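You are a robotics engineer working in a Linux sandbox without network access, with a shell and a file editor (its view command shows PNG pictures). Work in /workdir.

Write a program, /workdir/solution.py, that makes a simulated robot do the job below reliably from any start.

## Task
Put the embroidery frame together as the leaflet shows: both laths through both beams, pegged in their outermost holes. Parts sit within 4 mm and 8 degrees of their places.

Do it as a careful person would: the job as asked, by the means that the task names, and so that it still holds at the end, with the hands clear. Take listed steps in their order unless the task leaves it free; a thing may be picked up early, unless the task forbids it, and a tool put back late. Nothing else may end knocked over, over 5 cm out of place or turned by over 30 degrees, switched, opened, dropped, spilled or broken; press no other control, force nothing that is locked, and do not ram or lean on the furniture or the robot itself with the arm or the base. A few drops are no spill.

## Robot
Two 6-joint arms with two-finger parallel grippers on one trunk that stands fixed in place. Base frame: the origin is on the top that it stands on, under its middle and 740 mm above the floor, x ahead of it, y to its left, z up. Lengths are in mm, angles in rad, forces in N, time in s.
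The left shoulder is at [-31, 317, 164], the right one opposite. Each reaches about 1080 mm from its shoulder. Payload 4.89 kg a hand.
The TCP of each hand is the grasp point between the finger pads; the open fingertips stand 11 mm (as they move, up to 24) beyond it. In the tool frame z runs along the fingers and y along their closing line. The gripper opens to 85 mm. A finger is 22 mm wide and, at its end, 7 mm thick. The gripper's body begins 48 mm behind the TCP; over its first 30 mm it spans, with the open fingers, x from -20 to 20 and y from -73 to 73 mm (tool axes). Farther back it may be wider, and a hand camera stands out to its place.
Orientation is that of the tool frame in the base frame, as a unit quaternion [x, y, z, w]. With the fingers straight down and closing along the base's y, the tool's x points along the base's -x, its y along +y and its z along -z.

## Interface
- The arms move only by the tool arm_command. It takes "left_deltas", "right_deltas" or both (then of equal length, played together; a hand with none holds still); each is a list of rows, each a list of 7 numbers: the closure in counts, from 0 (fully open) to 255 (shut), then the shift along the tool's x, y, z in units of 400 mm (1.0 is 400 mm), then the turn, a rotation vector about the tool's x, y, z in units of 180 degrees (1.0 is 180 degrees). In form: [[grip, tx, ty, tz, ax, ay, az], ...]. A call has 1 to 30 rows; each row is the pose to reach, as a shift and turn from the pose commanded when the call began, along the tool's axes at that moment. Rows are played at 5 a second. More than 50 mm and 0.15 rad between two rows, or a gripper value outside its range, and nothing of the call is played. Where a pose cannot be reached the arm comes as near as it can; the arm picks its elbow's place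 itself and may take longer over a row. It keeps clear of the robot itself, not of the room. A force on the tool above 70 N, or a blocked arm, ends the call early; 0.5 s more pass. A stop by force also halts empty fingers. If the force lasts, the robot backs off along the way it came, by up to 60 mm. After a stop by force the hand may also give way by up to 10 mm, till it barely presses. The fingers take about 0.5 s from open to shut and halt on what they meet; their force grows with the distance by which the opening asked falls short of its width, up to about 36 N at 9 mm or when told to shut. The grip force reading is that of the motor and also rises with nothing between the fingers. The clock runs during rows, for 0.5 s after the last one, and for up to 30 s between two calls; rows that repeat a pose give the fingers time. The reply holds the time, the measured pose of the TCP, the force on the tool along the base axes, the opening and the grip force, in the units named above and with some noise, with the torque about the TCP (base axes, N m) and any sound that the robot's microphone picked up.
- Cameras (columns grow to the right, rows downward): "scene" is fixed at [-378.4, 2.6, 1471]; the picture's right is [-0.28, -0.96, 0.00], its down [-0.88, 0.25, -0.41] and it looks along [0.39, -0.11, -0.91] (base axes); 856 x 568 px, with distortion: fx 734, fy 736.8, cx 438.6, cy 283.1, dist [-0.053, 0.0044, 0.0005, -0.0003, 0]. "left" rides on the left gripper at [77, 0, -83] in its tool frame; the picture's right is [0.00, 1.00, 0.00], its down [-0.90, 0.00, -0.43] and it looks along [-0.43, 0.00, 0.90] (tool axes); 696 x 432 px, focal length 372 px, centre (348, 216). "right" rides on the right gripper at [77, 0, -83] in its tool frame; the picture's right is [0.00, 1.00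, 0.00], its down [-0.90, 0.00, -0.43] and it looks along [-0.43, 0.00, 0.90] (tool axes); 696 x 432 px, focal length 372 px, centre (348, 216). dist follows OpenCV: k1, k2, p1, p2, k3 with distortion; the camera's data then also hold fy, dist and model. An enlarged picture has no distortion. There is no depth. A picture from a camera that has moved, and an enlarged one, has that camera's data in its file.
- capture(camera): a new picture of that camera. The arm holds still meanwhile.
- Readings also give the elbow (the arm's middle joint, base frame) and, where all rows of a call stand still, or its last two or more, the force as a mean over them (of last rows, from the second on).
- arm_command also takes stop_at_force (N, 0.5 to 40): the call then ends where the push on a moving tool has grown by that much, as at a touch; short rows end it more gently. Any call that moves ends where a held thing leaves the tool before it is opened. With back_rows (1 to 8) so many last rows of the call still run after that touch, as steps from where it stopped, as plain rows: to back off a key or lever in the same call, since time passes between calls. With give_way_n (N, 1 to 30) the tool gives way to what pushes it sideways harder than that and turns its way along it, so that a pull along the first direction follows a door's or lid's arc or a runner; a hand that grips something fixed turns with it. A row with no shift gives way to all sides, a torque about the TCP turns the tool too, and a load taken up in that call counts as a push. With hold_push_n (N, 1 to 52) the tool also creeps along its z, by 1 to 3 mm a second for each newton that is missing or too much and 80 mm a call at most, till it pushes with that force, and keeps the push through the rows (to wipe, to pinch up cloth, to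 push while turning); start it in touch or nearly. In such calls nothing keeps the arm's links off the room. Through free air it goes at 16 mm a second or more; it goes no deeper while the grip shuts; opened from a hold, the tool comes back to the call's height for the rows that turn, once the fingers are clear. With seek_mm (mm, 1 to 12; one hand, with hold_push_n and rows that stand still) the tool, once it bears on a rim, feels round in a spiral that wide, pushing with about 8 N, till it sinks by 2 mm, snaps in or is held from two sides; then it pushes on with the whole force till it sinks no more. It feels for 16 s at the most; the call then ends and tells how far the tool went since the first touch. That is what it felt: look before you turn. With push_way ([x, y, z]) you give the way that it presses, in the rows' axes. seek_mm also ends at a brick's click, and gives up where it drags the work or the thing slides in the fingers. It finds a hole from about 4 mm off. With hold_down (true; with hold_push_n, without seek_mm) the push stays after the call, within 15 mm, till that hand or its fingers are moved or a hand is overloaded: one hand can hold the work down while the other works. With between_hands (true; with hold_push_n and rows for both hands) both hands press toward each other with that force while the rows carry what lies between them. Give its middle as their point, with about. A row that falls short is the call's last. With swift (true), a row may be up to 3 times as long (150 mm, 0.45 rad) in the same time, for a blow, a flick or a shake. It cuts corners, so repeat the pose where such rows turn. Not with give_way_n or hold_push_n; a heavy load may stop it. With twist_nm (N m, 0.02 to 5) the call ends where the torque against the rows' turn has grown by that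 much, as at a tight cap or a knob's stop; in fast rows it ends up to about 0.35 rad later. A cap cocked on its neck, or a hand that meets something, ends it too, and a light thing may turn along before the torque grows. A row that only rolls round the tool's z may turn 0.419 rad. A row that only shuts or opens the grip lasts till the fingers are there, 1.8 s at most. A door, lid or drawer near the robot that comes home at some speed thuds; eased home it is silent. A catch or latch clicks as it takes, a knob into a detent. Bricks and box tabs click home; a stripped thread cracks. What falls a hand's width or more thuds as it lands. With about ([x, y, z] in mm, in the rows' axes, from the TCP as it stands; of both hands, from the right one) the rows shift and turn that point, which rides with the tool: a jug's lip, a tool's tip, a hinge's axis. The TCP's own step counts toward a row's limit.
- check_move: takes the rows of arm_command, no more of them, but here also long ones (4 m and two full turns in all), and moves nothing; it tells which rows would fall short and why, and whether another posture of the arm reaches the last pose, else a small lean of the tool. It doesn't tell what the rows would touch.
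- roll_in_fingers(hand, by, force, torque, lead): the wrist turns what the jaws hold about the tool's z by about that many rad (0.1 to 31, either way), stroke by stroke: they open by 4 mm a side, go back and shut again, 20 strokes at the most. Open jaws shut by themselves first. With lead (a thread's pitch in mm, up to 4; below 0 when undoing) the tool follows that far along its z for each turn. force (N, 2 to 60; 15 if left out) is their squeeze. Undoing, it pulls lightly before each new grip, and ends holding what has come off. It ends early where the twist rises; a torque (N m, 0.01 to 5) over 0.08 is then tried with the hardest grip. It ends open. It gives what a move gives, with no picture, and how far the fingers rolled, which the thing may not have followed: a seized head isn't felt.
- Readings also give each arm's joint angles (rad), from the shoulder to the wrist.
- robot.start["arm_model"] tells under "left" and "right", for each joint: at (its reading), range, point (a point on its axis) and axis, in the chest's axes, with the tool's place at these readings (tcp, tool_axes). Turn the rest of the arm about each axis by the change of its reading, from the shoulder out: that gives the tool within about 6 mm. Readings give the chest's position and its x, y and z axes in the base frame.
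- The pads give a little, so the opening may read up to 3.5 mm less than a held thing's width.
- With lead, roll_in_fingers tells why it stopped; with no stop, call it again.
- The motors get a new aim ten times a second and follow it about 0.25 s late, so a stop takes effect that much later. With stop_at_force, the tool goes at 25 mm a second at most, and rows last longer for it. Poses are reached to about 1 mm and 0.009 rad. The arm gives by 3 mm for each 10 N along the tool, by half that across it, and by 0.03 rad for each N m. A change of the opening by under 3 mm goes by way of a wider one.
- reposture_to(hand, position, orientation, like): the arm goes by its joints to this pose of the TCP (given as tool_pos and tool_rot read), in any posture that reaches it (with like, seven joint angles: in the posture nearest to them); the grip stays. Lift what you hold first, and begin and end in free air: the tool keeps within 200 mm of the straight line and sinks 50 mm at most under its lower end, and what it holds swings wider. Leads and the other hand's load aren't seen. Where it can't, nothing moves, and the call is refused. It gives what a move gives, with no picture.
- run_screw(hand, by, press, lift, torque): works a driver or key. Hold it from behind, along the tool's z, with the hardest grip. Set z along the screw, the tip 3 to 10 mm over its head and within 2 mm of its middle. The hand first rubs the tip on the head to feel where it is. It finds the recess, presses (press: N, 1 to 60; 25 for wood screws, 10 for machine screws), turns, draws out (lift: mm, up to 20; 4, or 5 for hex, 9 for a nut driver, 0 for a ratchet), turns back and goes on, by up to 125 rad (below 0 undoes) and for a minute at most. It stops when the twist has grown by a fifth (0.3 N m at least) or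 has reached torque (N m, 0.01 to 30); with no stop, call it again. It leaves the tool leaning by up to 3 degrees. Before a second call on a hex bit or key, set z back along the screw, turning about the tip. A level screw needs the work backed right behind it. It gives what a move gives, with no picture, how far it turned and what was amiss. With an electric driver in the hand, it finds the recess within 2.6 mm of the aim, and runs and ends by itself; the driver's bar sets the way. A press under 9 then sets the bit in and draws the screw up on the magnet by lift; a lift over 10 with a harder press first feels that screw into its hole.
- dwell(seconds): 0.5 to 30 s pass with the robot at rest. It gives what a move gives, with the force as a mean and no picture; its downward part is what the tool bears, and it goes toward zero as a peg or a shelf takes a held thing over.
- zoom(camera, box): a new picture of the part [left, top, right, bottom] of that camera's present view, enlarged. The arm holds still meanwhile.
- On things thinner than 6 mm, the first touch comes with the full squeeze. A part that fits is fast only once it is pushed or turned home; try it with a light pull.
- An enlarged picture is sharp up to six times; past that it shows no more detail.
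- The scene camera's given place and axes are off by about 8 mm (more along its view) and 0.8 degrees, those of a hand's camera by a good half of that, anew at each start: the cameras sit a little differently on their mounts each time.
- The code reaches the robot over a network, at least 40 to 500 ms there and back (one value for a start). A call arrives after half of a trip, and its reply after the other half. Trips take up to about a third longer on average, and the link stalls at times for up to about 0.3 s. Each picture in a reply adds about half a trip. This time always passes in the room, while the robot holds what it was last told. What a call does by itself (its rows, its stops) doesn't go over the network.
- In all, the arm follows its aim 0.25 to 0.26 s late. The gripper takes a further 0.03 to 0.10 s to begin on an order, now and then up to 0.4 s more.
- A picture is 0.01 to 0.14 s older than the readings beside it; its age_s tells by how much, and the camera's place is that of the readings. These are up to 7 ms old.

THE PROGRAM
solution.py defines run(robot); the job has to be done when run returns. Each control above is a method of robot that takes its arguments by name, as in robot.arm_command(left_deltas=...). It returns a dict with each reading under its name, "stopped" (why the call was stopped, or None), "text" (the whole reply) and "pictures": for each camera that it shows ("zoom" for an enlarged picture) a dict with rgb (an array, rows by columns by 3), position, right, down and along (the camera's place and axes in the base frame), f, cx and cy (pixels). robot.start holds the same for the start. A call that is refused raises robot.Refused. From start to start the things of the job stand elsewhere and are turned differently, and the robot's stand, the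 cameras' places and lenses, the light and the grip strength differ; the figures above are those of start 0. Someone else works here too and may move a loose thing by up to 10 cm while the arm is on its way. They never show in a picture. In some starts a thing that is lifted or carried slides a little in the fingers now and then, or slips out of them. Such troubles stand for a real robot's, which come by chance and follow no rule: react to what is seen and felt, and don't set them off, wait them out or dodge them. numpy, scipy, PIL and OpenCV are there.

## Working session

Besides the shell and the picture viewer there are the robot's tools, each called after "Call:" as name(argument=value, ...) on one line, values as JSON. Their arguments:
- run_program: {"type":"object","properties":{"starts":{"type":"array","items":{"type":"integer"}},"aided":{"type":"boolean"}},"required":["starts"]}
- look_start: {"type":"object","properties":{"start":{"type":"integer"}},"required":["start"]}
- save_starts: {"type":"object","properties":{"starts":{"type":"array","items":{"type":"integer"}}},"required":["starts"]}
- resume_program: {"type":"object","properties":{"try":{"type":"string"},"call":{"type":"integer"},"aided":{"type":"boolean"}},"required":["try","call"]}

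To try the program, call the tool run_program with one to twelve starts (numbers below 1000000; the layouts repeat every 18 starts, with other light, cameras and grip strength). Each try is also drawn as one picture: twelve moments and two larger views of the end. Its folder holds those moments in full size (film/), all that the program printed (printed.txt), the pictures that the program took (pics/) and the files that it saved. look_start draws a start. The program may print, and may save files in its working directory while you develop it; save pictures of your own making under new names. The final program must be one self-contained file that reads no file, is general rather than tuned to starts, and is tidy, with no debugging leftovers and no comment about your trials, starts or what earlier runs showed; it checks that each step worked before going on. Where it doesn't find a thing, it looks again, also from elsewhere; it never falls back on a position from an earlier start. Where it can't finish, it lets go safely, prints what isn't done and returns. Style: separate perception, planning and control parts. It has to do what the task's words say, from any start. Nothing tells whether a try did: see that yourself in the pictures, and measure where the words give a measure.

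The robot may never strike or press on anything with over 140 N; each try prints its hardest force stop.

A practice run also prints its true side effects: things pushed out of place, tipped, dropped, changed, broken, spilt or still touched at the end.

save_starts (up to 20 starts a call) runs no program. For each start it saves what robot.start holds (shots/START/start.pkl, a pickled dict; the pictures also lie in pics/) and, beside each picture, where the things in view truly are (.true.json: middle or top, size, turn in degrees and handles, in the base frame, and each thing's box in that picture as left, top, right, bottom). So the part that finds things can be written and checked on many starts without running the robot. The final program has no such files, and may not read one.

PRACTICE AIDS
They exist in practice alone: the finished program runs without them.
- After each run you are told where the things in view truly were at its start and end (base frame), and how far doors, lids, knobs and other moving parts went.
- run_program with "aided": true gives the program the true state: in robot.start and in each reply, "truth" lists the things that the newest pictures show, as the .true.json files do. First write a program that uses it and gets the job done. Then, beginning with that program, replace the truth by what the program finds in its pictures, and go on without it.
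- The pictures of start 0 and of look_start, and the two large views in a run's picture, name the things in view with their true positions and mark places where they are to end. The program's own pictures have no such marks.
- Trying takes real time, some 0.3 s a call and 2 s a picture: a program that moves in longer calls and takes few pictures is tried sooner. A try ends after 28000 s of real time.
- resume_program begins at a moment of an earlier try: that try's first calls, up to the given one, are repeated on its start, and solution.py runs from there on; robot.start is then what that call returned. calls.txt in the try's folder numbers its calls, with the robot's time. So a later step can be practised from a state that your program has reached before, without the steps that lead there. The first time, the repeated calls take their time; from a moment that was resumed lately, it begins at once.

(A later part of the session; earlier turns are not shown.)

Call:
run_program(starts=[6,8,10,13,15,18,19,22,23,25,27,29], aided=true)

```text
start 6: the program ran to its end; ended at 494 s after 301 calls; force stops 0; side effects: none; picture: runs/049_start6/film.png
truly, at the start (base frame, mm): frame beam middle [81.0, 140.0, 13.0], turned -74.0 degrees; frame beam middle [101.0, 277.0, 13.0], turned -74.0 degrees; frame lath middle [126.0, -161.0, 24.0], turned -93.0 degrees; frame lath middle [123.0, -213.0, 24.0], turned -93.0 degrees; brass peg middle [46.0, -267.0, 32.0], turned 87.0 degrees; brass peg middle [96.0, -269.0, 32.0], turned 87.0 degrees; brass peg middle [145.0, -272.0, 32.0], turned 87.0 degrees; brass peg middle [195.0, -274.0, 32.0], turned 87.0 degrees; frame leaflet middle [479.0, 122.0, 133.0], turned -103.0 degrees; lath board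 middle [123.0, -216.0, 17.0], turned -93.0 degrees; yellow t-shirt middle [322.0, -444.0, 9.0], its own corners (two of the hem, then the upper outer ends) [[388.0, -323.0, 2.0], [381.0, -324.0, 16.0], [459.0, -425.0, 9.0], [468.0, -435.0, 10.0]], the middle of its top edge [226.0, -347.0, 23.0], 32% lying open
truly, at the end (base frame, mm): frame beam middle [137.0, 236.0, 13.0], turned -91.0 degrees; frame beam middle [137.0, 268.0, 13.0], turned -91.0 degrees; frame lath middle [43.0, 174.0, 12.0], turned -179.0 degrees; frame lath middle [231.0, 175.0, 12.0], turned 180.0 degrees; brass peg middle [45.0, -266.0, 32.0], turned 87.0 degrees; brass peg middle [95.0, -269.0, 32.0], turned 87.0 degrees; brass peg middle [144.0, -272.0, 32.0], turned 87.0 degrees; brass peg middle [231.0, 265.0, 24.0], turned -94.0 degrees; lath board middle [122.0, -216.0, 17.0], turned -93.0 degrees; frame leaflet middle [479.0, 122.0, 133.0], turned -103.0 degrees
 array([ 144.89, -272.11])] [array([ 193.59, -274.45])] <45 -266 32 y87 t0> <95 -269 32 y87 t0> <144 -272 32 y87 t0> <231 265 24 y-94 t0>
#270 444s NOT FOUND both beams [219.60 250.10 163.40 | 0.00 24.96 -0.00]
#272 446s beams (137.05 235.50 -1.15d z26.0) (136.88 267.39 -1.16d z26.0) rel [-0.81 31.88] <137 236 13 y-91 t0> <137 268 13 y-91 t0>
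#274 450s NOT FOUND the lath in its slot [38.30 135.60 77.30 | -91.27 24.99 0.12]
#276 452s NOT FOUND the lath in its slot [40.50 153.40 112.30 | -91.12 14.96 -0.18]
#278 454s NOT FOUND the lath in its slot [40.50 136.60 136.10 | -91.27 24.83 0.11]
Trouble: cannot find the lath in its slot
#278 454s TROUBLE <137 236 13 y-91 t0> <137 268 13 y-91 t0> <43 174 12 y-179 t1> <231 175 12 y180 t1> <45 -266 32 y87 t0> <95 -269 32 y87 t0> <144 -272 32 y87 t0> <231 265 24 y-94 t0>
#281 461s pegs [array([  45.56, -266.36]), array([  94.2 , -269.32]), array([ 144.71, -272.05])] [array([ 193.45, -274.37])] <45 -266 32 y87 t0> <95 -269 32 y87 t0> <144 -272 32 y87 t0> <231 265 24 y-94 t0>
#283 466s beams (137.77 235.56 -1.12d z26.0) (137.35 267.39 -1.16d z26.0) rel [-1.04 31.81] <137 236 13 y-91 t0> <137 268 13 y-91 t0>
#285 470s NOT FOUND the lath in its slot [41.00 134.40 77.40 | -91.38 25.08 0.22]
#287 471s NOT FOUND the lath in its slot [39.90 150.90 111.90 | -91.13 15.03 -0.10]
#289 473s NOT FOUND the lath in its slot [38.50 135.60 138.80 | -91.23 24.99 -0.06]
Trouble: cannot find the lath in its slot
#289 473s TROUBLE <137 236 13 y-91 t0> <137 268 13 y-91 t0> <43 174 12 y-179 t1> <231 175 12 y180 t1> <45 -266 32 y87 t0> <95 -269 32 y87 t0> <144 -272 32 y87 t0> <231 265 24 y-94 t0>
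#292 481s pegs [array([  45.67, -266.41]), array([  94.4 , -269.41]), array([ 144.96, -272.14])] [array([ 193.73, -274.46])] <45 -266 32 y87 t0> <95 -269 32 y87 t0> <144 -272 32 y87 t0> <231 265 24 y-94 t0>
#294 485s beams (137.70 235.73 -1.15d z26.0) (137.41 267.59 -1.17d z26.0) rel [-0.94 31.85] <137 236 13 y-91 t0> <137 268 13 y-91 t0>
#296 489s NOT FOUND the lath in its slot [38.60 136.30 77.50 | -91.32 25.01 -0.04]
#298 491s NOT FOUND the lath in its slot [39.90 153.20 111.40 | -91.28 15.04 -0.24]
#300 492s NOT FOUND the lath in its slot [39.10 136.40 137.60 | -91.34 25.08 0.05]
Trouble: cannot find the lath in its slot
#300 492s TROUBLE <137 236 13 y-91 t0> <137 268 13 y-91 t0> <43 174 12 y-179 t1> <231 175 12 y180 t1> <45 -266 32 y87 t0> <95 -269 32 y87 t0> <144 -272 32 y87 t0> <231 265 24 y-94 t0>
Not done: peg 2, peg 3, peg 4, the last check

start 8: the program ran to its end; ended at 552 s after 315 calls; force stops 0; side effects: none; picture: runs/049_start8/film.png
truly, at the start (base frame, mm): frame beam middle [158.0, 124.0, 13.0], turned -66.0 degrees; frame beam middle [143.0, 268.0, 13.0], turned -83.0 degrees; frame lath middle [108.0, -160.0, 24.0], turned -90.0 degrees; frame lath middle [108.0, -212.0, 24.0], turned -90.0 degrees; brass peg middle [33.0, -270.0, 32.0], turned 90.0 degrees; brass peg middle [83.0, -270.0, 32.0], turned 90.0 degrees; brass peg middle [133.0, -270.0, 32.0], turned 90.0 degrees; brass peg middle [183.0, -270.0, 32.0], turned 90.0 degrees; yellow t-shirt middle [322.0, -444.0, 9.0], its own corners (two of the hem, then the upper outer ends) [[388.0, -323.0, 2.0], [381.0, -324.0, 16.0], [459.0, -425.0, 9.0], [468.0, -435.0, 10.0]], the middle of its top edge [226.0, -347.0, 23.0], 32% lying open; frame leaflet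 middle [470.0, 152.0, 133.0], turned -96.0 degrees
truly, at the end (base frame, mm): frame beam middle [138.0, 110.0, 13.0], turned -90.0 degrees; frame beam middle [137.0, 290.0, 13.0], turned -90.0 degrees; frame lath middle [43.0, 200.0, 13.0], turned -180.0 degrees; frame lath middle [232.0, 199.0, 13.0], turned -180.0 degrees; brass peg middle [43.0, 109.0, 24.0], turned -30.0 degrees; brass peg middle [233.0, 109.0, 24.0], turned -90.0 degrees; brass peg middle [42.0, 290.0, 24.0], turned -30.0 degrees; brass peg middle [232.0, 289.0, 24.0], turned -90.0 degrees; frame leaflet middle [470.0, 152.0, 133.0], turned -96.0 degrees; pink scarf middle [345.0, 508.0, 18.0], its own corners [[384.0, 483.0, 1.0], [445.0, 590.0, 1.0], [250.0, 601.0, 1.0], [215.0, 441.0, 1.0]], 37% lying open
8 233 13 y-90 t0> <137 290 13 y-90 t0>
#258 444s held (137.70 233.29 0.45d z26.0) (137.92 233.00 0.41d z26.0)
#267 459s beams (137.21 109.72 0.29d z26.0) (137.31 289.64 -0.09d z26.0) rel [  1.03 179.92] <137 110 13 y-90 t0> <137 290 13 y-90 t0>
#275 479s hole [232.72 109.57] [232.21 110.21] tip [233.8  89.   41.5] <32 -270 32 y90 t0> <234 89 63 y-90 t0> <42 290 24 y-30 t0> <232 289 24 y-90 t0>
#277 484s STOP right [232.10 102.50 54.60 | -89.70 30.10 -0.16] for [232.70 102.58 50.84 | -89.99 30.10 -0.01] 7 (right hand): the force on the tool changed by as much as [0.6 0.  0.7]
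#277 484s    in [-0.52 -0.07 -0.3 ] [0.6 0.  0.7]
#282 494s STOP right [232.20 107.30 71.10 | -89.70 30.10 -0.16] for [232.07 107.83 65.25 | -89.99 30.00 -0.01] 7 (right hand): the force on the tool changed by as much as [0.5 0.2 0.5]
#282 494s proud -0.011404610069646992 [0.5 0.2 0.5] <32 -270 32 y90 t0> <232 109 23 y-90 t0> <42 290 24 y-30 t0> <232 289 24 y-90 t0>
#283 495s MARK 8
#286 503s pegs [array([  32.77, -269.53])] [array([  82.3 , -269.71]), array([ 132.38, -269.78]), array([ 182.3 , -269.79])] <32 -270 32 y90 t0> <232 109 24 y-90 t0> <42 290 24 y-30 t0> <232 289 24 y-90 t0>
#288 507s beams (137.41 109.23 0.10d z26.0) (137.39 289.61 -0.12d z26.0) rel [  0.3  180.38] <137 110 13 y-90 t0> <137 290 13 y-90 t0>
#296 526s hole [ 41.92 109.  ] [ 42.41 109.06] tip [61.4  97.37 41.19] <61 98 63 y-30 t2> <232 109 24 y-90 t0> <42 290 24 y-30 t0> <232 289 24 y-90 t0>
#300 532s STOP right [48.60 106.10 55.00 | -30.32 29.39 0.04] for [47.76 106.34 51.68 | -30.53 29.50 0.19] 6 (right hand): the force on the tool changed by as much as [-0.1  0.2  0.5]
#300 532s    in [ 1.42  0.14 -0.44] [-0.1  0.2  0.5]
#306 543s STOP right [44.90 108.20 71.20 | -29.75 29.96 0.05] for [45.00 108.25 64.32 | -30.23 30.04 -0.04] 7 (right hand): the force on the tool changed by as much as [-0.3 -0.5  0. ]
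#306 543s proud 0.08859538993036153 [-0.3 -0.5  0. ] <43 109 23 y-30 t0> <233 109 24 y-90 t0> <42 290 24 y-30 t0> <232 289 24 y-90 t0>
#307 544s MARK 9
#310 548s beams (138.27 109.50 0.09d z26.0) (137.34 289.72 -0.11d z26.0) rel [ -0.63 180.22] <138 110 13 y-90 t0> <137 290 13 y-90 t0>
#312 549s corners [array([232.42, 288.95]), None, array([233.04, 109.45]), None] [array([232.34, 289.53]), array([ 42.34, 289.9 ]), array([233.27, 109.65]), array([ 43.27, 109.34])]
#314 551s corners [array([ 42.75, 289.62]), array([ 42.84, 109.1 ])] [array([ 42.34, 289.9 ]), array([ 43.27, 109.34])]
The frame is put together.

start 10: the program ran to its end; ended at 516 s after 280 calls; force stops 0; side effects: none; picture: runs/049_start10/film.png
truly, at the start (base frame, mm): frame beam middle [114.0, 134.0, 13.0], turned -86.0 degrees; frame beam middle [135.0, 301.0, 13.0], turned -88.0 degrees; frame lath middle [108.0, -160.0, 24.0], turned -90.0 degrees; frame lath middle [108.0, -212.0, 24.0], turned -90.0 degrees; brass peg middle [33.0, -270.0, 32.0], turned 90.0 degrees; brass peg middle [83.0, -270.0, 32.0], turned 90.0 degrees; brass peg middle [133.0, -270.0, 32.0], turned 90.0 degrees; brass peg middle [183.0, -270.0, 32.0], turned 90.0 degrees; frame leaflet middle [409.0, 105.0, 133.0], turned -89.0 degrees; yellow t-shirt middle [322.0, -444.0, 9.0], its own corners (two of the hem, then the upper outer ends) [[388.0, -323.0, 2.0], [381.0, -325.0, 16.0], [459.0, -425.0, 9.0], [468.0, -435.0, 10.0]], the middle of its top edge [226.0, -347.0, 23.0], 32% lying open
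truly, at the end (base frame, mm): frame beam middle [138.0, 111.0, 13.0], turned -90.0 degrees; frame beam middle [139.0, 291.0, 13.0], turned -90.0 degrees; frame lath middle [44.0, 201.0, 13.0], turned 180.0 degrees; frame lath middle [234.0, 200.0, 13.0], turned 180.0 degrees; brass peg middle [43.0, 111.0, 24.0], turned -30.0 degrees; brass peg middle [233.0, 110.0, 24.0], turned -90.0 degrees; brass peg middle [44.0, 291.0, 24.0], turned -30.0 degrees; brass peg middle [234.0, 291.0, 24.0], turned -90.0 degrees; frame leaflet middle [409.0, 105.0, 133.0], turned -89.0 degrees; pink scarf middle [345.0, 508.0, 18.0], its own corners [[384.0, 483.0, 1.0], [445.0, 590.0, 1.0], [250.0, 601.0, 1.0], [216.0, 441.0, 1.0]], 37% lying open
8 110.06] [233.47 111.36] tip [233.09  89.1   42.9 ] <33 -270 32 y90 t0> <233 89 65 y-90 t1> <44 291 24 y-30 t0> <234 291 24 y-90 t0>
#225 429s STOP right [233.80 103.80 55.40 | -90.14 30.18 0.21] for [233.32 104.41 51.54 | -90.13 30.16 0.19] 6 (right hand): the force on the tool changed by as much as [0.6 0.5 0.5]
#225 429s    in [ 0.26 -0.01  0.08] [0.6 0.5 0.5]
#230 438s STOP right [234.30 109.00 71.20 | -90.14 30.18 0.21] for [233.55 108.83 65.07 | -90.01 30.01 0.01] 7 (right hand): the force on the tool changed by as much as [0.2 0.6 0.6]
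#230 438s proud 0.08859538993036153 [0.2 0.6 0.6] <33 -270 32 y90 t0> <234 110 23 y-91 t0> <44 291 24 y-30 t0> <234 291 24 y-90 t0>
#231 440s MARK 8
#234 448s pegs [array([  32.49, -269.93])] [array([  82.23, -270.02]), array([ 132.41, -270.08]), array([ 182.35, -270.01])] <33 -270 32 y90 t0> <234 110 24 y-91 t0> <44 291 24 y-30 t0> <234 291 24 y-90 t0>
#236 452s beams (138.24 110.80 -0.38d z26.0) (138.53 291.38 -0.06d z26.0) rel [ -0.9  180.57] <139 111 13 y-90 t0> <139 291 13 y-90 t0>
#242 458s held (138.39 110.95 -0.33d z26.0) (138.24 110.80 -0.38d z26.0)
#249 467s beams (138.24 111.07 -0.01d z26.0) (138.68 291.44 -0.09d z26.0) rel [  0.39 180.38] <138 111 13 y-90 t0> <139 291 13 y-90 t0>
#258 487s hole [ 43.01 110.59] [ 43.24 111.09] tip [ 62.86 100.46  41.3 ] <63 101 63 y-30 t0> <233 110 24 y-90 t0> <44 291 24 y-30 t0> <234 291 24 y-90 t0>
#264 496s STOP right [48.70 108.10 54.80 | -29.65 29.83 0.10] for [48.40 106.83 50.92 | -29.67 30.07 -0.06] 6 (right hand): the force on the tool changed by as much as [0.4 0.6 0.8]
#264 496s    in [0.05 0.61 0.  ] [0.4 0.6 0.8]
#271 507s STOP right [45.30 109.80 71.20 | -29.91 30.19 -0.34] for [44.99 109.57 65.63 | -29.71 30.28 -0.24] 7 (right hand): the force on the tool changed by as much as [ 0.2 -0.3  0.8]
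#271 507s proud 0.08859538993036153 [ 0.2 -0.3  0.8] <43 111 23 y-30 t0> <233 110 24 y-90 t0> <44 291 24 y-30 t0> <234 291 24 y-90 t0>
#272 508s MARK 9
#275 512s beams (138.26 110.57 0.10d z26.0) (138.82 291.35 -0.10d z26.0) rel [  0.86 180.78] <138 111 13 y-90 t0> <139 291 13 y-90 t0>
#277 514s corners [None, None, None, None] [array([233.82, 291.19]), array([ 43.82, 291.52]), array([233.26, 110.73]), array([ 43.26, 110.41])]
#279 515s corners [array([233.65, 290.61]), array([ 43.9 , 290.95]), array([232.95, 110.64]), array([ 42.42, 110.72])] [array([233.82, 291.19]), array([ 43.82, 291.52]), array([233.26, 110.73]), array([ 43.26, 110.41])]
The frame is put together.

start 13: the program ran to its end; ended at 754 s after 354 calls; force stops 0; side effects: none; picture: runs/049_start13/film.png
truly, at the start (base frame, mm): frame beam middle [116.0, 145.0, 13.0], turned -116.0 degrees; frame beam middle [92.0, 296.0, 13.0], turned -84.0 degrees; frame lath middle [108.0, -160.0, 24.0], turned -90.0 degrees; frame lath middle [108.0, -212.0, 24.0], turned -90.0 degrees; brass peg middle [33.0, -270.0, 32.0], turned 90.0 degrees; brass peg middle [83.0, -270.0, 32.0], turned 90.0 degrees; brass peg middle [133.0, -270.0, 32.0], turned 90.0 degrees; frame leaflet middle [429.0, 145.0, 133.0], turned -92.0 degrees; yellow t-shirt middle [322.0, -444.0, 9.0], its own corners (two of the hem, then the upper outer ends) [[388.0, -323.0, 2.0], [381.0, -324.0, 16.0], [459.0, -425.0, 9.0], [468.0, -435.0, 10.0]], the middle of its top edge [226.0, -347.0, 23.0], 32% lying open
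truly, at the end (base frame, mm): frame beam middle [142.0, 111.0, 13.0], turned -89.0 degrees; frame beam middle [138.0, 292.0, 13.0], turned -89.0 degrees; frame lath middle [45.0, 198.0, 13.0], turned -179.0 degrees; frame lath middle [235.0, 203.0, 13.0], turned -179.0 degrees; brass peg middle [47.0, 108.0, 24.0], turned -30.0 degrees; brass peg middle [236.0, 113.0, 24.0], turned -90.0 degrees; brass peg middle [43.0, 289.0, 24.0], turned -28.0 degrees; brass peg middle [232.0, 293.0, 24.0], turned -20.0 degrees; frame leaflet middle [429.0, 145.0, 133.0], turned -92.0 degrees; pink scarf middle [345.0, 508.0, 18.0], its own corners [[384.0, 483.0, 1.0], [445.0, 590.0, 1.0], [250.0, 601.0, 1.0], [215.0, 441.0, 1.0]], 37% lying open
137.82 291.36 1.52d z26.0) rel [-0.43 57.25] <138 234 13 y-90 t0> <138 292 13 y-89 t0>
#291 619s held (138.61 234.72 -0.03d z26.0) (138.27 234.11 0.02d z26.0)
#300 637s beams (141.58 111.07 1.83d z26.0) (137.62 291.16 1.52d z26.0) rel [  1.79 180.12] <141 112 13 y-88 t0> <138 292 13 y-89 t0>
#309 661s hole [236.15 113.01] [236.53 114.11] tip [237.13  93.05  42.  ] <33 -270 32 y90 t0> <237 93 64 y-90 t0> <43 289 24 y-28 t0>
#315 672s STOP right [236.10 106.50 55.10 | -89.90 30.51 -0.36] for [235.25 105.89 50.88 | -90.16 30.41 0.04] 7 (right hand): the force on the tool changed by as much as [0.4 0.2 0.5]
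#315 672s    in [0.25 0.58 0.14] [0.4 0.2 0.5]
#320 683s STOP right [237.10 112.30 71.00 | -89.95 30.51 -0.18] for [236.66 111.85 65.13 | -90.00 30.03 -0.01] 7 (right hand): the force on the tool changed by as much as [-0.4 -0.5 -0.3]
#320 683s proud -0.11140461006964131 [-0.4 -0.5 -0.3] <33 -270 32 y90 t0> <236 113 23 y-90 t0> <43 289 24 y-28 t0>
#321 684s MARK 8
#324 693s pegs [array([  33.34, -269.85])] [array([  83.04, -269.76]), array([ 133.09, -269.62]), array([ 182.99, -269.38])] <33 -270 32 y90 t0> <236 113 24 y-90 t0> <43 289 24 y-28 t0>
#326 698s beams (141.62 111.01 1.52d z26.0) (137.62 291.48 1.50d z26.0) rel [  0.79 180.51] <142 111 13 y-89 t0> <138 292 13 y-89 t0>
#335 720s hole [ 46.99 107.74] [ 46.65 108.49] tip [65.64 97.61 41.7 ] <66 97 63 y-30 t0> <236 113 24 y-90 t0> <43 289 24 y-28 t0>
#339 729s STOP right [52.90 105.20 55.90 | -30.02 29.87 0.09] for [52.20 104.81 52.28 | -30.22 30.25 0.41] 6 (right hand): the force on the tool changed by as much as [ 0.6 -0.3  0.7]
#339 729s    in [0.64 0.42 0.08] [ 0.6 -0.3  0.7]
#345 741s STOP right [49.40 107.70 70.90 | -29.74 30.12 -0.53] for [48.88 107.47 66.08 | -29.98 30.13 -0.08] 8 (right hand): the force on the tool changed by as much as [0.2 0.6 1. ]
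#345 741s proud -0.21140461006963562 [0.2 0.6 1. ] <47 108 23 y-30 t0> <236 113 24 y-90 t0> <43 289 24 y-28 t0>
#346 743s MARK 9
#349 748s beams (142.26 110.41 1.68d z26.0) (137.98 290.97 1.49d z26.0) rel [  1.01 180.61] <142 111 13 y-89 t0> <138 292 13 y-89 t0>
#351 750s corners [None, None, None, None] [array([232.95, 293.44]), array([ 43.01, 288.51]), array([237.22, 113.2 ]), array([ 47.3 , 107.63])]
#353 752s corners [array([231.46, 292.97]), array([ 42.97, 288.18]), array([235.83, 113.02]), array([ 47.07, 107.92])] [array([232.95, 293.44]), array([ 43.01, 288.51]), array([237.22, 113.2 ]), array([ 47.3 , 107.63])]
The frame is put together.

start 15: the program ran to its end; ended at 629 s after 392 calls; force stops 0; side effects: none; picture: runs/049_start15/film.png
truly, at the start (base frame, mm): frame beam middle [107.0, 121.0, 13.0], turned -97.0 degrees; frame beam middle [99.0, 300.0, 13.0], turned -81.0 degrees; frame lath middle [108.0, -160.0, 24.0], turned -90.0 degrees; frame lath middle [108.0, -212.0, 24.0], turned -90.0 degrees; brass peg middle [33.0, -270.0, 32.0], turned 90.0 degrees; brass peg middle [83.0, -270.0, 32.0], turned 90.0 degrees; brass peg middle [133.0, -270.0, 32.0], turned 90.0 degrees; brass peg middle [183.0, -270.0, 32.0], turned 90.0 degrees; frame leaflet middle [413.0, 82.0, 133.0], turned -90.0 degrees; yellow t-shirt middle [322.0, -444.0, 9.0], its own corners (two of the hem, then the upper outer ends) [[388.0, -323.0, 2.0], [381.0, -324.0, 16.0], [459.0, -425.0, 9.0], [468.0, -435.0, 10.0]], the middle of its top edge [226.0, -347.0, 23.0], 32% lying open; lath board middle [108.0, -215.0, 17.0], turned -90.0 degrees
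truly, at the end (base frame, mm): frame beam middle [136.0, 109.0, 13.0], turned -91.0 degrees; frame beam middle [139.0, 289.0, 13.0], turned -91.0 degrees; frame lath middle [43.0, 200.0, 13.0], turned 179.0 degrees; frame lath middle [233.0, 198.0, 13.0], turned 179.0 degrees; brass peg middle [41.0, 109.0, 24.0], turned -30.0 degrees; brass peg middle [231.0, 108.0, 24.0], turned -106.0 degrees; brass peg middle [44.0, 290.0, 24.0], turned -46.0 degrees; brass peg middle [234.0, 288.0, 24.0], turned -135.0 degrees; frame leaflet middle [413.0, 82.0, 133.0], turned -90.0 degrees; pink scarf middle [345.0, 508.0, 18.0], its own corners [[384.0, 483.0, 1.0], [445.0, 590.0, 1.0], [250.0, 601.0, 1.0], [215.0, 441.0, 1.0]], 37% lying open
0.1 0.4] <32 -270 32 y90 t0> <231 110 23 y-90 t0> <42 289 24 y-31 t0> <232 289 24 y-91 t0>
#300 502s MARK 8
#303 510s pegs [array([  31.85, -270.12])] [array([  81.37, -270.36]), array([ 131.36, -270.52]), array([ 181.04, -270.54])] <32 -270 32 y90 t0> <231 110 24 y-90 t0> <42 289 24 y-31 t0> <232 289 24 y-91 t0>
#305 513s beams (135.58 109.53 0.39d z26.0) (136.25 288.84 -0.09d z26.0) rel [  1.88 179.3 ] <136 110 13 y-90 t0> <137 289 13 y-90 t0>
#312 521s held (136.24 108.69 0.47d z26.0) (135.58 109.53 0.39d z26.0)
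#320 531s beams (135.92 107.91 0.09d z26.0) (136.18 288.74 -0.11d z26.0) rel [  0.53 180.82] <136 108 13 y-90 t0> <137 289 13 y-90 t0>
#327 539s held (136.25 107.71 0.18d z26.0) (135.92 107.91 0.09d z26.0)
#334 547s beams (135.04 108.10 -0.09d z26.0) (136.19 289.10 -0.05d z26.0) rel [  0.87 181.  ] <135 108 13 y-90 t0> <137 289 13 y-90 t0>
#341 555s held (135.68 107.59 -0.20d z26.0) (135.04 108.10 -0.09d z26.0)
#348 563s beams (135.27 108.60 0.02d z26.0) (138.70 289.18 -0.72d z26.0) rel [  3.48 180.58] <136 109 13 y-90 t0> <139 289 13 y-91 t0>
#355 571s held (135.70 109.44 -0.10d z26.0) (135.27 108.60 0.02d z26.0)
#362 580s beams (135.64 108.89 -0.58d z26.0) (138.66 289.08 -0.70d z26.0) rel [  1.19 180.21] <136 109 13 y-91 t0> <139 289 13 y-91 t0>
#371 600s hole [ 40.45 110.11] [ 40.65 109.85] tip [61.11 99.41 41.59] <62 99 63 y-30 t0> <231 108 24 y-106 t0> <44 290 24 y-46 t0> <234 288 24 y-135 t0>
#377 609s STOP right [46.30 106.80 54.90 | -30.11 29.78 -0.03] for [46.96 106.23 50.96 | -30.23 29.98 0.31] 7 (right hand): the force on the tool changed by as much as [ 0.7 -0.1  0.9]
#377 609s    in [ 0.25 -0.03 -0.1 ] [ 0.7 -0.1  0.9]
#383 619s STOP right [42.50 108.30 71.20 | -30.10 30.19 -0.17] for [42.63 107.92 64.96 | -29.90 30.21 0.03] 7 (right hand): the force on the tool changed by as much as [0.  0.1 1.5]
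#383 619s proud 0.08859538993036153 [0.  0.1 1.5] <41 109 23 y-30 t0> <231 108 24 y-106 t0> <44 290 24 y-46 t0> <234 288 24 y-135 t0>
#384 620s MARK 9
#387 624s beams (136.32 108.62 -0.44d z26.0) (138.88 289.09 -0.73d z26.0) rel [  1.17 180.48] <136 109 13 y-91 t0> <139 289 13 y-91 t0>
#389 626s corners [None, None, array([230.91, 108.34]), None] [array([233.87, 287.88]), array([ 43.89, 290.31]), array([231.31, 107.89]), array([ 41.32, 109.36])]
#391 628s corners [array([232.93, 287.83]), array([ 43.3 , 289.43]), array([ 39.93, 108.7 ])] [array([233.87, 287.88]), array([ 43.89, 290.31]), array([ 41.32, 109.36])]
The frame is put together.

start 18: the program ran to its end; ended at 567 s after 328 calls; force stops 0; side effects: none; picture: runs/049_start18/film.png
truly, at the start (base frame, mm): frame beam middle [139.0, 130.0, 13.0], turned -72.0 degrees; frame beam middle [66.0, 289.0, 13.0], turned -81.0 degrees; frame lath middle [108.0, -160.0, 24.0], turned -90.0 degrees; frame lath middle [108.0, -212.0, 24.0], turned -90.0 degrees; brass peg middle [33.0, -270.0, 32.0], turned 90.0 degrees; brass peg middle [83.0, -270.0, 32.0], turned 90.0 degrees; brass peg middle [133.0, -270.0, 32.0], turned 90.0 degrees; brass peg middle [183.0, -270.0, 32.0], turned 90.0 degrees; frame leaflet middle [403.0, -11.0, 133.0], turned -83.0 degrees; yellow t-shirt middle [322.0, -444.0, 9.0], its own corners (two of the hem, then the upper outer ends) [[388.0, -323.0, 2.0], [381.0, -324.0, 16.0], [459.0, -425.0, 9.0], [468.0, -435.0, 10.0]], the middle of its top edge [226.0, -347.0, 23.0], 32% lying open; lath board middle [108.0, -215.0, 17.0], turned -90.0 degrees
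truly, at the end (base frame, mm): frame beam middle [142.0, 111.0, 13.0], turned -89.0 degrees; frame beam middle [138.0, 291.0, 13.0], turned -89.0 degrees; frame lath middle [45.0, 199.0, 13.0], turned -179.0 degrees; frame lath middle [235.0, 203.0, 13.0], turned -179.0 degrees; brass peg middle [48.0, 110.0, 24.0], turned -30.0 degrees; brass peg middle [237.0, 113.0, 24.0], turned -91.0 degrees; brass peg middle [43.0, 289.0, 24.0], turned -29.0 degrees; brass peg middle [233.0, 293.0, 24.0], turned -89.0 degrees; frame leaflet middle [403.0, -11.0, 133.0], turned -83.0 degrees; pink scarf middle [345.0, 508.0, 18.0], its own corners [[384.0, 483.0, 1.0], [445.0, 590.0, 1.0], [250.0, 601.0, 1.0], [215.0, 441.0, 1.0]], 37% lying open
3 0.22d z26.0) (138.16 233.71 0.20d z26.0)
#273 464s beams (141.61 111.43 1.24d z26.0) (138.09 291.66 1.36d z26.0) rel [  0.38 180.26] <142 111 13 y-89 t0> <138 291 13 y-89 t0>
#283 486s hole [236.14 112.75] [236.59 113.48] tip [235.16  91.06  42.79] <33 -270 32 y90 t0> <235 91 64 y-90 t0> <43 289 24 y-29 t0> <233 293 24 y-89 t0>
#286 493s STOP right [236.90 107.40 54.90 | -89.86 29.66 -0.20] for [237.04 106.60 50.42 | -90.13 29.82 0.19] 7 (right hand): the force on the tool changed by as much as [ 0.3  0.8 -0.2]
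#286 493s    in [ 0.92  0.51 -0.01] [ 0.3  0.8 -0.2]
#292 504s STOP right [237.60 111.90 71.10 | -90.10 30.00 0.36] for [237.38 110.88 65.20 | -90.31 30.00 0.56] 7 (right hand): the force on the tool changed by as much as [-0.3  0.   0. ]
#292 504s proud -0.011404610069646992 [-0.3  0.   0. ] <33 -270 32 y90 t0> <237 113 23 y-90 t0> <43 289 24 y-29 t0> <233 293 24 y-89 t0>
#293 505s MARK 8
#296 513s pegs [array([  33.24, -269.84])] [array([  82.94, -270.  ]), array([ 133.01, -270.14]), array([ 182.87, -270.1 ])] <33 -270 32 y90 t0> <237 113 24 y-90 t0> <43 289 24 y-29 t0> <233 293 24 y-89 t0>
#298 517s beams (142.01 111.05 1.25d z26.0) (138.46 291.32 1.39d z26.0) rel [  0.37 180.31] <142 111 13 y-89 t0> <138 291 13 y-89 t0>
#307 537s hole [ 46.7  108.62] [ 47.03 108.98] tip [66.49 98.29 41.18] <66 98 63 y-30 t0> <237 113 24 y-90 t0> <43 289 24 y-29 t0> <233 293 24 y-89 t0>
#313 546s STOP right [53.50 106.40 55.50 | -30.39 29.84 0.19] for [53.05 105.11 51.04 | -30.37 30.11 0.23] 6 (right hand): the force on the tool changed by as much as [-0.1  0.2 -0.1]
#313 546s    in [0.83 1.09 0.21] [-0.1  0.2 -0.1]
#319 557s STOP right [49.40 107.60 71.20 | -30.22 29.91 0.40] for [49.16 107.07 64.40 | -30.34 30.16 0.37] 6 (right hand): the force on the tool changed by as much as [ 0.1 -0.3  1.3]
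#319 557s proud 0.08859538993036153 [ 0.1 -0.3  1.3] <48 110 23 y-30 t0> <237 113 24 y-91 t0> <43 289 24 y-29 t0> <233 293 24 y-89 t0>
#320 558s MARK 9
#323 562s beams (142.32 111.32 1.11d z26.0) (138.40 291.55 1.36d z26.0) rel [ -0.43 180.27] <142 111 13 y-89 t0> <138 291 13 y-89 t0>
#325 564s corners [None, None, None, None] [array([233.37, 293.81]), array([ 43.42, 289.29]), array([237.3 , 113.16]), array([ 47.33, 109.48])]
#327 566s corners [array([232.74, 293.  ]), array([ 43.4 , 288.69]), array([237.91, 113.38]), array([ 47.3 , 109.42])] [array([233.37, 293.81]), array([ 43.42, 289.29]), array([237.3 , 113.16]), array([ 47.33, 109.48])]
The frame is put together.

start 19: the program ran to its end; ended at 839 s after 435 calls; force stops 0; side effects: none; picture: runs/049_start19/film.png
truly, at the start (base frame, mm): frame beam middle [82.0, 149.0, 13.0], turned -111.0 degrees; frame beam middle [127.0, 298.0, 13.0], turned -89.0 degrees; frame lath middle [108.0, -160.0, 24.0], turned -90.0 degrees; frame lath middle [108.0, -212.0, 24.0], turned -90.0 degrees; brass peg middle [33.0, -270.0, 32.0], turned 90.0 degrees; brass peg middle [83.0, -270.0, 32.0], turned 90.0 degrees; brass peg middle [133.0, -270.0, 32.0], turned 90.0 degrees; brass peg middle [183.0, -270.0, 32.0], turned 90.0 degrees; frame leaflet middle [410.0, 156.0, 133.0], turned -98.0 degrees; lath board middle [108.0, -215.0, 17.0], turned -90.0 degrees; yellow t-shirt middle [322.0, -444.0, 9.0], its own corners (two of the hem, then the upper outer ends) [[388.0, -323.0, 2.0], [381.0, -324.0, 16.0], [459.0, -425.0, 9.0], [468.0, -435.0, 10.0]], the middle of its top edge [226.0, -347.0, 23.0], 32% lying open
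truly, at the end (base frame, mm): frame beam middle [131.0, 111.0, 13.0], turned -92.0 degrees; frame beam middle [137.0, 291.0, 13.0], turned -92.0 degrees; frame lath middle [39.0, 203.0, 13.0], turned 178.0 degrees; frame lath middle [229.0, 198.0, 13.0], turned 178.0 degrees; brass peg middle [226.0, 109.0, 24.0], turned -90.0 degrees; brass peg middle [42.0, 294.0, 24.0], turned -32.0 degrees; brass peg middle [232.0, 288.0, 24.0], turned -92.0 degrees; frame leaflet middle [410.0, 156.0, 133.0], turned -98.0 degrees; pink scarf middle [345.0, 508.0, 18.0], its own corners [[384.0, 483.0, 1.0], [445.0, 590.0, 1.0], [250.0, 601.0, 1.0], [215.0, 441.0, 1.0]], 37% lying open
]), array([ 183.16, -269.68])] <15 20 8 y130 t90> <226 109 24 y-90 t0> <42 294 24 y-32 t0> <232 288 24 y-92 t0>
#316 641s beams (131.31 111.54 -1.58d z26.0) (137.09 291.63 -1.79d z26.0) rel [  0.81 180.18] <131 111 13 y-92 t0> <137 291 13 y-92 t0>
#319 650s proud -6.711404610069636 [-0.5  0.5  0.6] <15 20 8 y130 t90> <226 109 24 y-90 t0> <42 294 24 y-32 t0> <232 288 24 y-92 t0>
#346 694s fallen [-77.17 225.34] None <15 20 8 y130 t90> <226 109 24 y-90 t0> <42 294 24 y-32 t0> <232 288 24 y-92 t0>
Trouble: cannot find the missing peg
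#350 702s TROUBLE <131 111 13 y-92 t0> <137 291 13 y-92 t0> <39 203 13 y178 t0> <229 198 13 y178 t0> <15 20 8 y130 t90> <226 109 24 y-90 t0> <42 294 24 y-32 t0> <232 288 24 y-92 t0>
#353 708s pegs [] [array([  33.07, -269.9 ]), array([  83.05, -269.84]), array([ 133.13, -269.83]), array([ 183.12, -269.67])] <15 20 8 y130 t90> <226 109 24 y-90 t0> <42 294 24 y-32 t0> <232 288 24 y-92 t0>
#355 712s beams (131.19 111.67 -1.59d z26.0) (137.00 291.75 -1.80d z26.0) rel [  0.83 180.17] <131 111 13 y-92 t0> <137 291 13 y-92 t0>
#359 722s proud -6.711404610069636 [-0.1 -0.4 -0.6] <15 20 8 y130 t90> <226 109 24 y-90 t0> <42 294 24 y-32 t0> <232 288 24 y-92 t0>
#382 755s fallen [-76.18 238.46] None <15 20 8 y130 t90> <226 109 24 y-90 t0> <42 294 24 y-32 t0> <232 288 24 y-92 t0>
#392 759s fallen [-75.99 -41.37] None <15 20 8 y130 t90> <226 109 24 y-90 t0> <42 294 24 y-32 t0> <232 288 24 y-92 t0>
Trouble: cannot find the missing peg
#398 776s TROUBLE <131 111 13 y-92 t0> <137 291 13 y-92 t0> <39 203 13 y178 t0> <229 198 13 y178 t0> <15 20 8 y130 t90> <226 109 24 y-90 t0> <42 294 24 y-32 t0> <232 288 24 y-92 t0>
#401 781s pegs [] [array([  32.88, -269.92]), array([  82.9 , -269.88]), array([ 133.06, -269.86]), array([ 183.01, -269.74])] <15 20 8 y130 t90> <226 109 24 y-90 t0> <42 294 24 y-32 t0> <232 288 24 y-92 t0>
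#403 786s beams (131.15 111.46 -1.59d z26.0) (136.98 291.66 -1.82d z26.0) rel [  0.83 180.29] <131 111 13 y-92 t0> <137 291 13 y-92 t0>
#406 795s proud -6.611404610069641 [ 0.5 -0.2  0. ] <15 20 8 y130 t90> <226 109 24 y-90 t0> <42 294 24 y-32 t0> <232 288 24 y-92 t0>
#428 821s fallen [-76.17 -44.22] None <15 20 8 y130 t90> <226 109 24 y-90 t0> <42 294 24 y-32 t0> <232 288 24 y-92 t0>
Trouble: cannot find the missing peg
#434 837s TROUBLE <131 111 13 y-92 t0> <137 291 13 y-92 t0> <39 203 13 y178 t0> <229 198 13 y178 t0> <15 20 8 y130 t90> <226 109 24 y-90 t0> <42 294 24 y-32 t0> <232 288 24 y-92 t0>
Not done: peg 4, the last check

start 22: the program ran to its end; ended at 532 s after 295 calls; force stops 0; side effects: none; picture: runs/049_start22/film.png
truly, at the start (base frame, mm): frame beam middle [101.0, 155.0, 13.0], turned -89.0 degrees; frame lath middle [106.0, -161.0, 24.0], turned -90.0 degrees; frame lath middle [106.0, -213.0, 24.0], turned -90.0 degrees; brass peg middle [30.0, -271.0, 32.0], turned 90.0 degrees; brass peg middle [80.0, -271.0, 32.0], turned 90.0 degrees; brass peg middle [130.0, -271.0, 32.0], turned 90.0 degrees; brass peg middle [180.0, -271.0, 32.0], turned 90.0 degrees; frame leaflet middle [443.0, 65.0, 133.0], turned -72.0 degrees; yellow t-shirt middle [322.0, -444.0, 9.0], its own corners (two of the hem, then the upper outer ends) [[388.0, -323.0, 2.0], [381.0, -324.0, 16.0], [459.0, -425.0, 9.0], [468.0, -435.0, 10.0]], the middle of its top edge [226.0, -347.0, 23.0], 32% lying open
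truly, at the end (base frame, mm): frame beam middle [139.0, 111.0, 13.0], turned -91.0 degrees; frame beam middle [140.0, 292.0, 13.0], turned -91.0 degrees; frame lath middle [44.0, 203.0, 13.0], turned 180.0 degrees; frame lath middle [234.0, 200.0, 13.0], turned 180.0 degrees; brass peg middle [44.0, 112.0, 24.0], turned -30.0 degrees; brass peg middle [233.0, 110.0, 24.0], turned -91.0 degrees; brass peg middle [45.0, 293.0, 24.0], turned -31.0 degrees; brass peg middle [235.0, 291.0, 24.0], turned -92.0 degrees; frame leaflet middle [443.0, 65.0, 133.0], turned -72.0 degrees; pink scarf middle [345.0, 508.0, 18.0], its own corners [[384.0, 483.0, 1.0], [445.0, 590.0, 1.0], [250.0, 601.0, 1.0], [215.0, 441.0, 1.0]], 37% lying open
y-91 t0> <140 291 13 y-91 t0>
#233 435s hole None [230.83 110.95] tip [231.58  88.43  41.71] <30 -271 32 y90 t0> <232 89 63 y-90 t0> <45 292 24 y-31 t0> <235 289 24 y-92 t0>
#239 444s STOP right [230.20 104.00 55.10 | -89.88 30.25 -0.12] for [230.94 103.97 50.69 | -90.18 30.28 0.04] 6 (right hand): the force on the tool changed by as much as [ 0.5  0.7 -0.2]
#239 444s    in [-0.55  0.18  0.21] [ 0.5  0.7 -0.2]
#244 454s STOP right [231.40 109.40 71.30 | -89.88 30.25 -0.12] for [230.94 108.56 65.15 | -89.99 30.01 -0.01] 8 (right hand): the force on the tool changed by as much as [ 0.7 -0.5  1.7]
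#244 454s proud 0.18859538993035585 [ 0.7 -0.5  1.7] <30 -271 32 y90 t0> <230 111 23 y-90 t0> <45 292 24 y-31 t0> <235 291 24 y-92 t0>
#245 455s MARK 8
#248 463s pegs [array([  30.43, -270.18])] [array([  79.78, -270.69]), array([ 129.62, -271.02]), array([ 179.45, -271.22])] <30 -271 32 y90 t0> <230 111 24 y-90 t0> <45 292 24 y-31 t0> <235 291 24 y-92 t0>
#250 467s beams (135.61 112.65 -0.31d z26.0) (139.62 291.81 -0.80d z26.0) rel [  3.03 179.18] <136 112 13 y-90 t0> <140 292 13 y-91 t0>
#256 473s held (135.82 112.42 -0.36d z26.0) (135.61 112.65 -0.31d z26.0)
#265 484s beams (137.82 111.97 -0.70d z26.0) (139.86 291.86 -0.80d z26.0) rel [ -0.16 179.9 ] <138 111 13 y-91 t0> <140 292 13 y-91 t0>
#275 504s hole [ 43.46 112.21] [ 42.83 113.13] tip [ 61.9  102.26  42.33] <62 102 64 y-30 t2> <232 110 24 y-91 t0> <45 292 24 y-31 t0> <235 291 24 y-92 t0>
#281 513s STOP right [50.10 108.80 54.40 | -29.89 29.71 0.14] for [50.16 107.77 50.21 | -29.94 29.77 0.26] 7 (right hand): the force on the tool changed by as much as [-0.3 -0.7  0.5]
#281 513s    in [ 0.52 -0.03 -0.12] [-0.3 -0.7  0.5]
#286 523s STOP right [44.70 113.10 71.20 | -29.80 30.20 0.12] for [44.77 112.07 65.21 | -29.99 30.01 0.01] 7 (right hand): the force on the tool changed by as much as [-0.6  0.6  0.9]
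#286 523s proud 0.08859538993036153 [-0.6  0.6  0.9] <44 112 23 y-30 t0> <233 110 24 y-91 t0> <45 293 24 y-31 t0> <235 291 24 y-92 t0>
#287 524s MARK 9
#290 528s beams (138.90 112.00 -0.71d z26.0) (139.72 291.83 -0.82d z26.0) rel [ -1.4  179.82] <139 111 13 y-91 t0> <140 292 13 y-91 t0>
#292 529s corners [array([234.42, 290.53]), None, array([232.64, 111.11]), None] [array([234.71, 290.46]), array([ 44.73, 293.19]), array([233.89, 110.83]), array([ 43.9 , 113.17])]
#294 531s corners [array([ 45.7 , 292.59]), array([ 44.34, 112.72])] [array([ 44.73, 293.19]), array([ 43.9 , 113.17])]
The frame is put together.

start 23: the program ran to its end; ended at 591 s after 306 calls; force stops 0; side effects: none; picture: runs/049_start23/film.png
truly, at the start (base frame, mm): frame beam middle [94.0, 142.0, 13.0], turned -100.0 degrees; frame beam middle [100.0, 294.0, 13.0], turned -85.0 degrees; frame lath middle [106.0, -155.0, 24.0], turned -92.0 degrees; frame lath middle [104.0, -207.0, 24.0], turned -92.0 degrees; brass peg middle [27.0, -262.0, 32.0], turned 88.0 degrees; brass peg middle [77.0, -264.0, 32.0], turned 88.0 degrees; brass peg middle [127.0, -266.0, 32.0], turned 88.0 degrees; brass peg middle [177.0, -268.0, 32.0], turned 88.0 degrees; frame leaflet middle [416.0, 44.0, 133.0], turned -79.0 degrees; lath board middle [104.0, -210.0, 17.0], turned -92.0 degrees; yellow t-shirt middle [322.0, -444.0, 9.0], its own corners (two of the hem, then the upper outer ends) [[388.0, -323.0, 2.0], [381.0, -324.0, 16.0], [459.0, -425.0, 9.0], [468.0, -435.0, 10.0]], the middle of its top edge [226.0, -347.0, 23.0], 32% lying open
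truly, at the end (base frame, mm): frame beam middle [135.0, 235.0, 13.0], turned -90.0 degrees; frame beam middle [134.0, 268.0, 13.0], turned -90.0 degrees; frame lath middle [42.0, 174.0, 12.0], turned -179.0 degrees; frame lath middle [231.0, 177.0, 12.0], turned -179.0 degrees; brass peg middle [27.0, -262.0, 32.0], turned 88.0 degrees; brass peg middle [77.0, -264.0, 32.0], turned 88.0 degrees; brass peg middle [127.0, -266.0, 32.0], turned 88.0 degrees; brass peg middle [229.0, 267.0, 24.0], turned -92.0 degrees; frame leaflet middle [416.0, 44.0, 133.0], turned -79.0 degrees; lath board middle [104.0, -210.0, 17.0], turned -92.0 degrees
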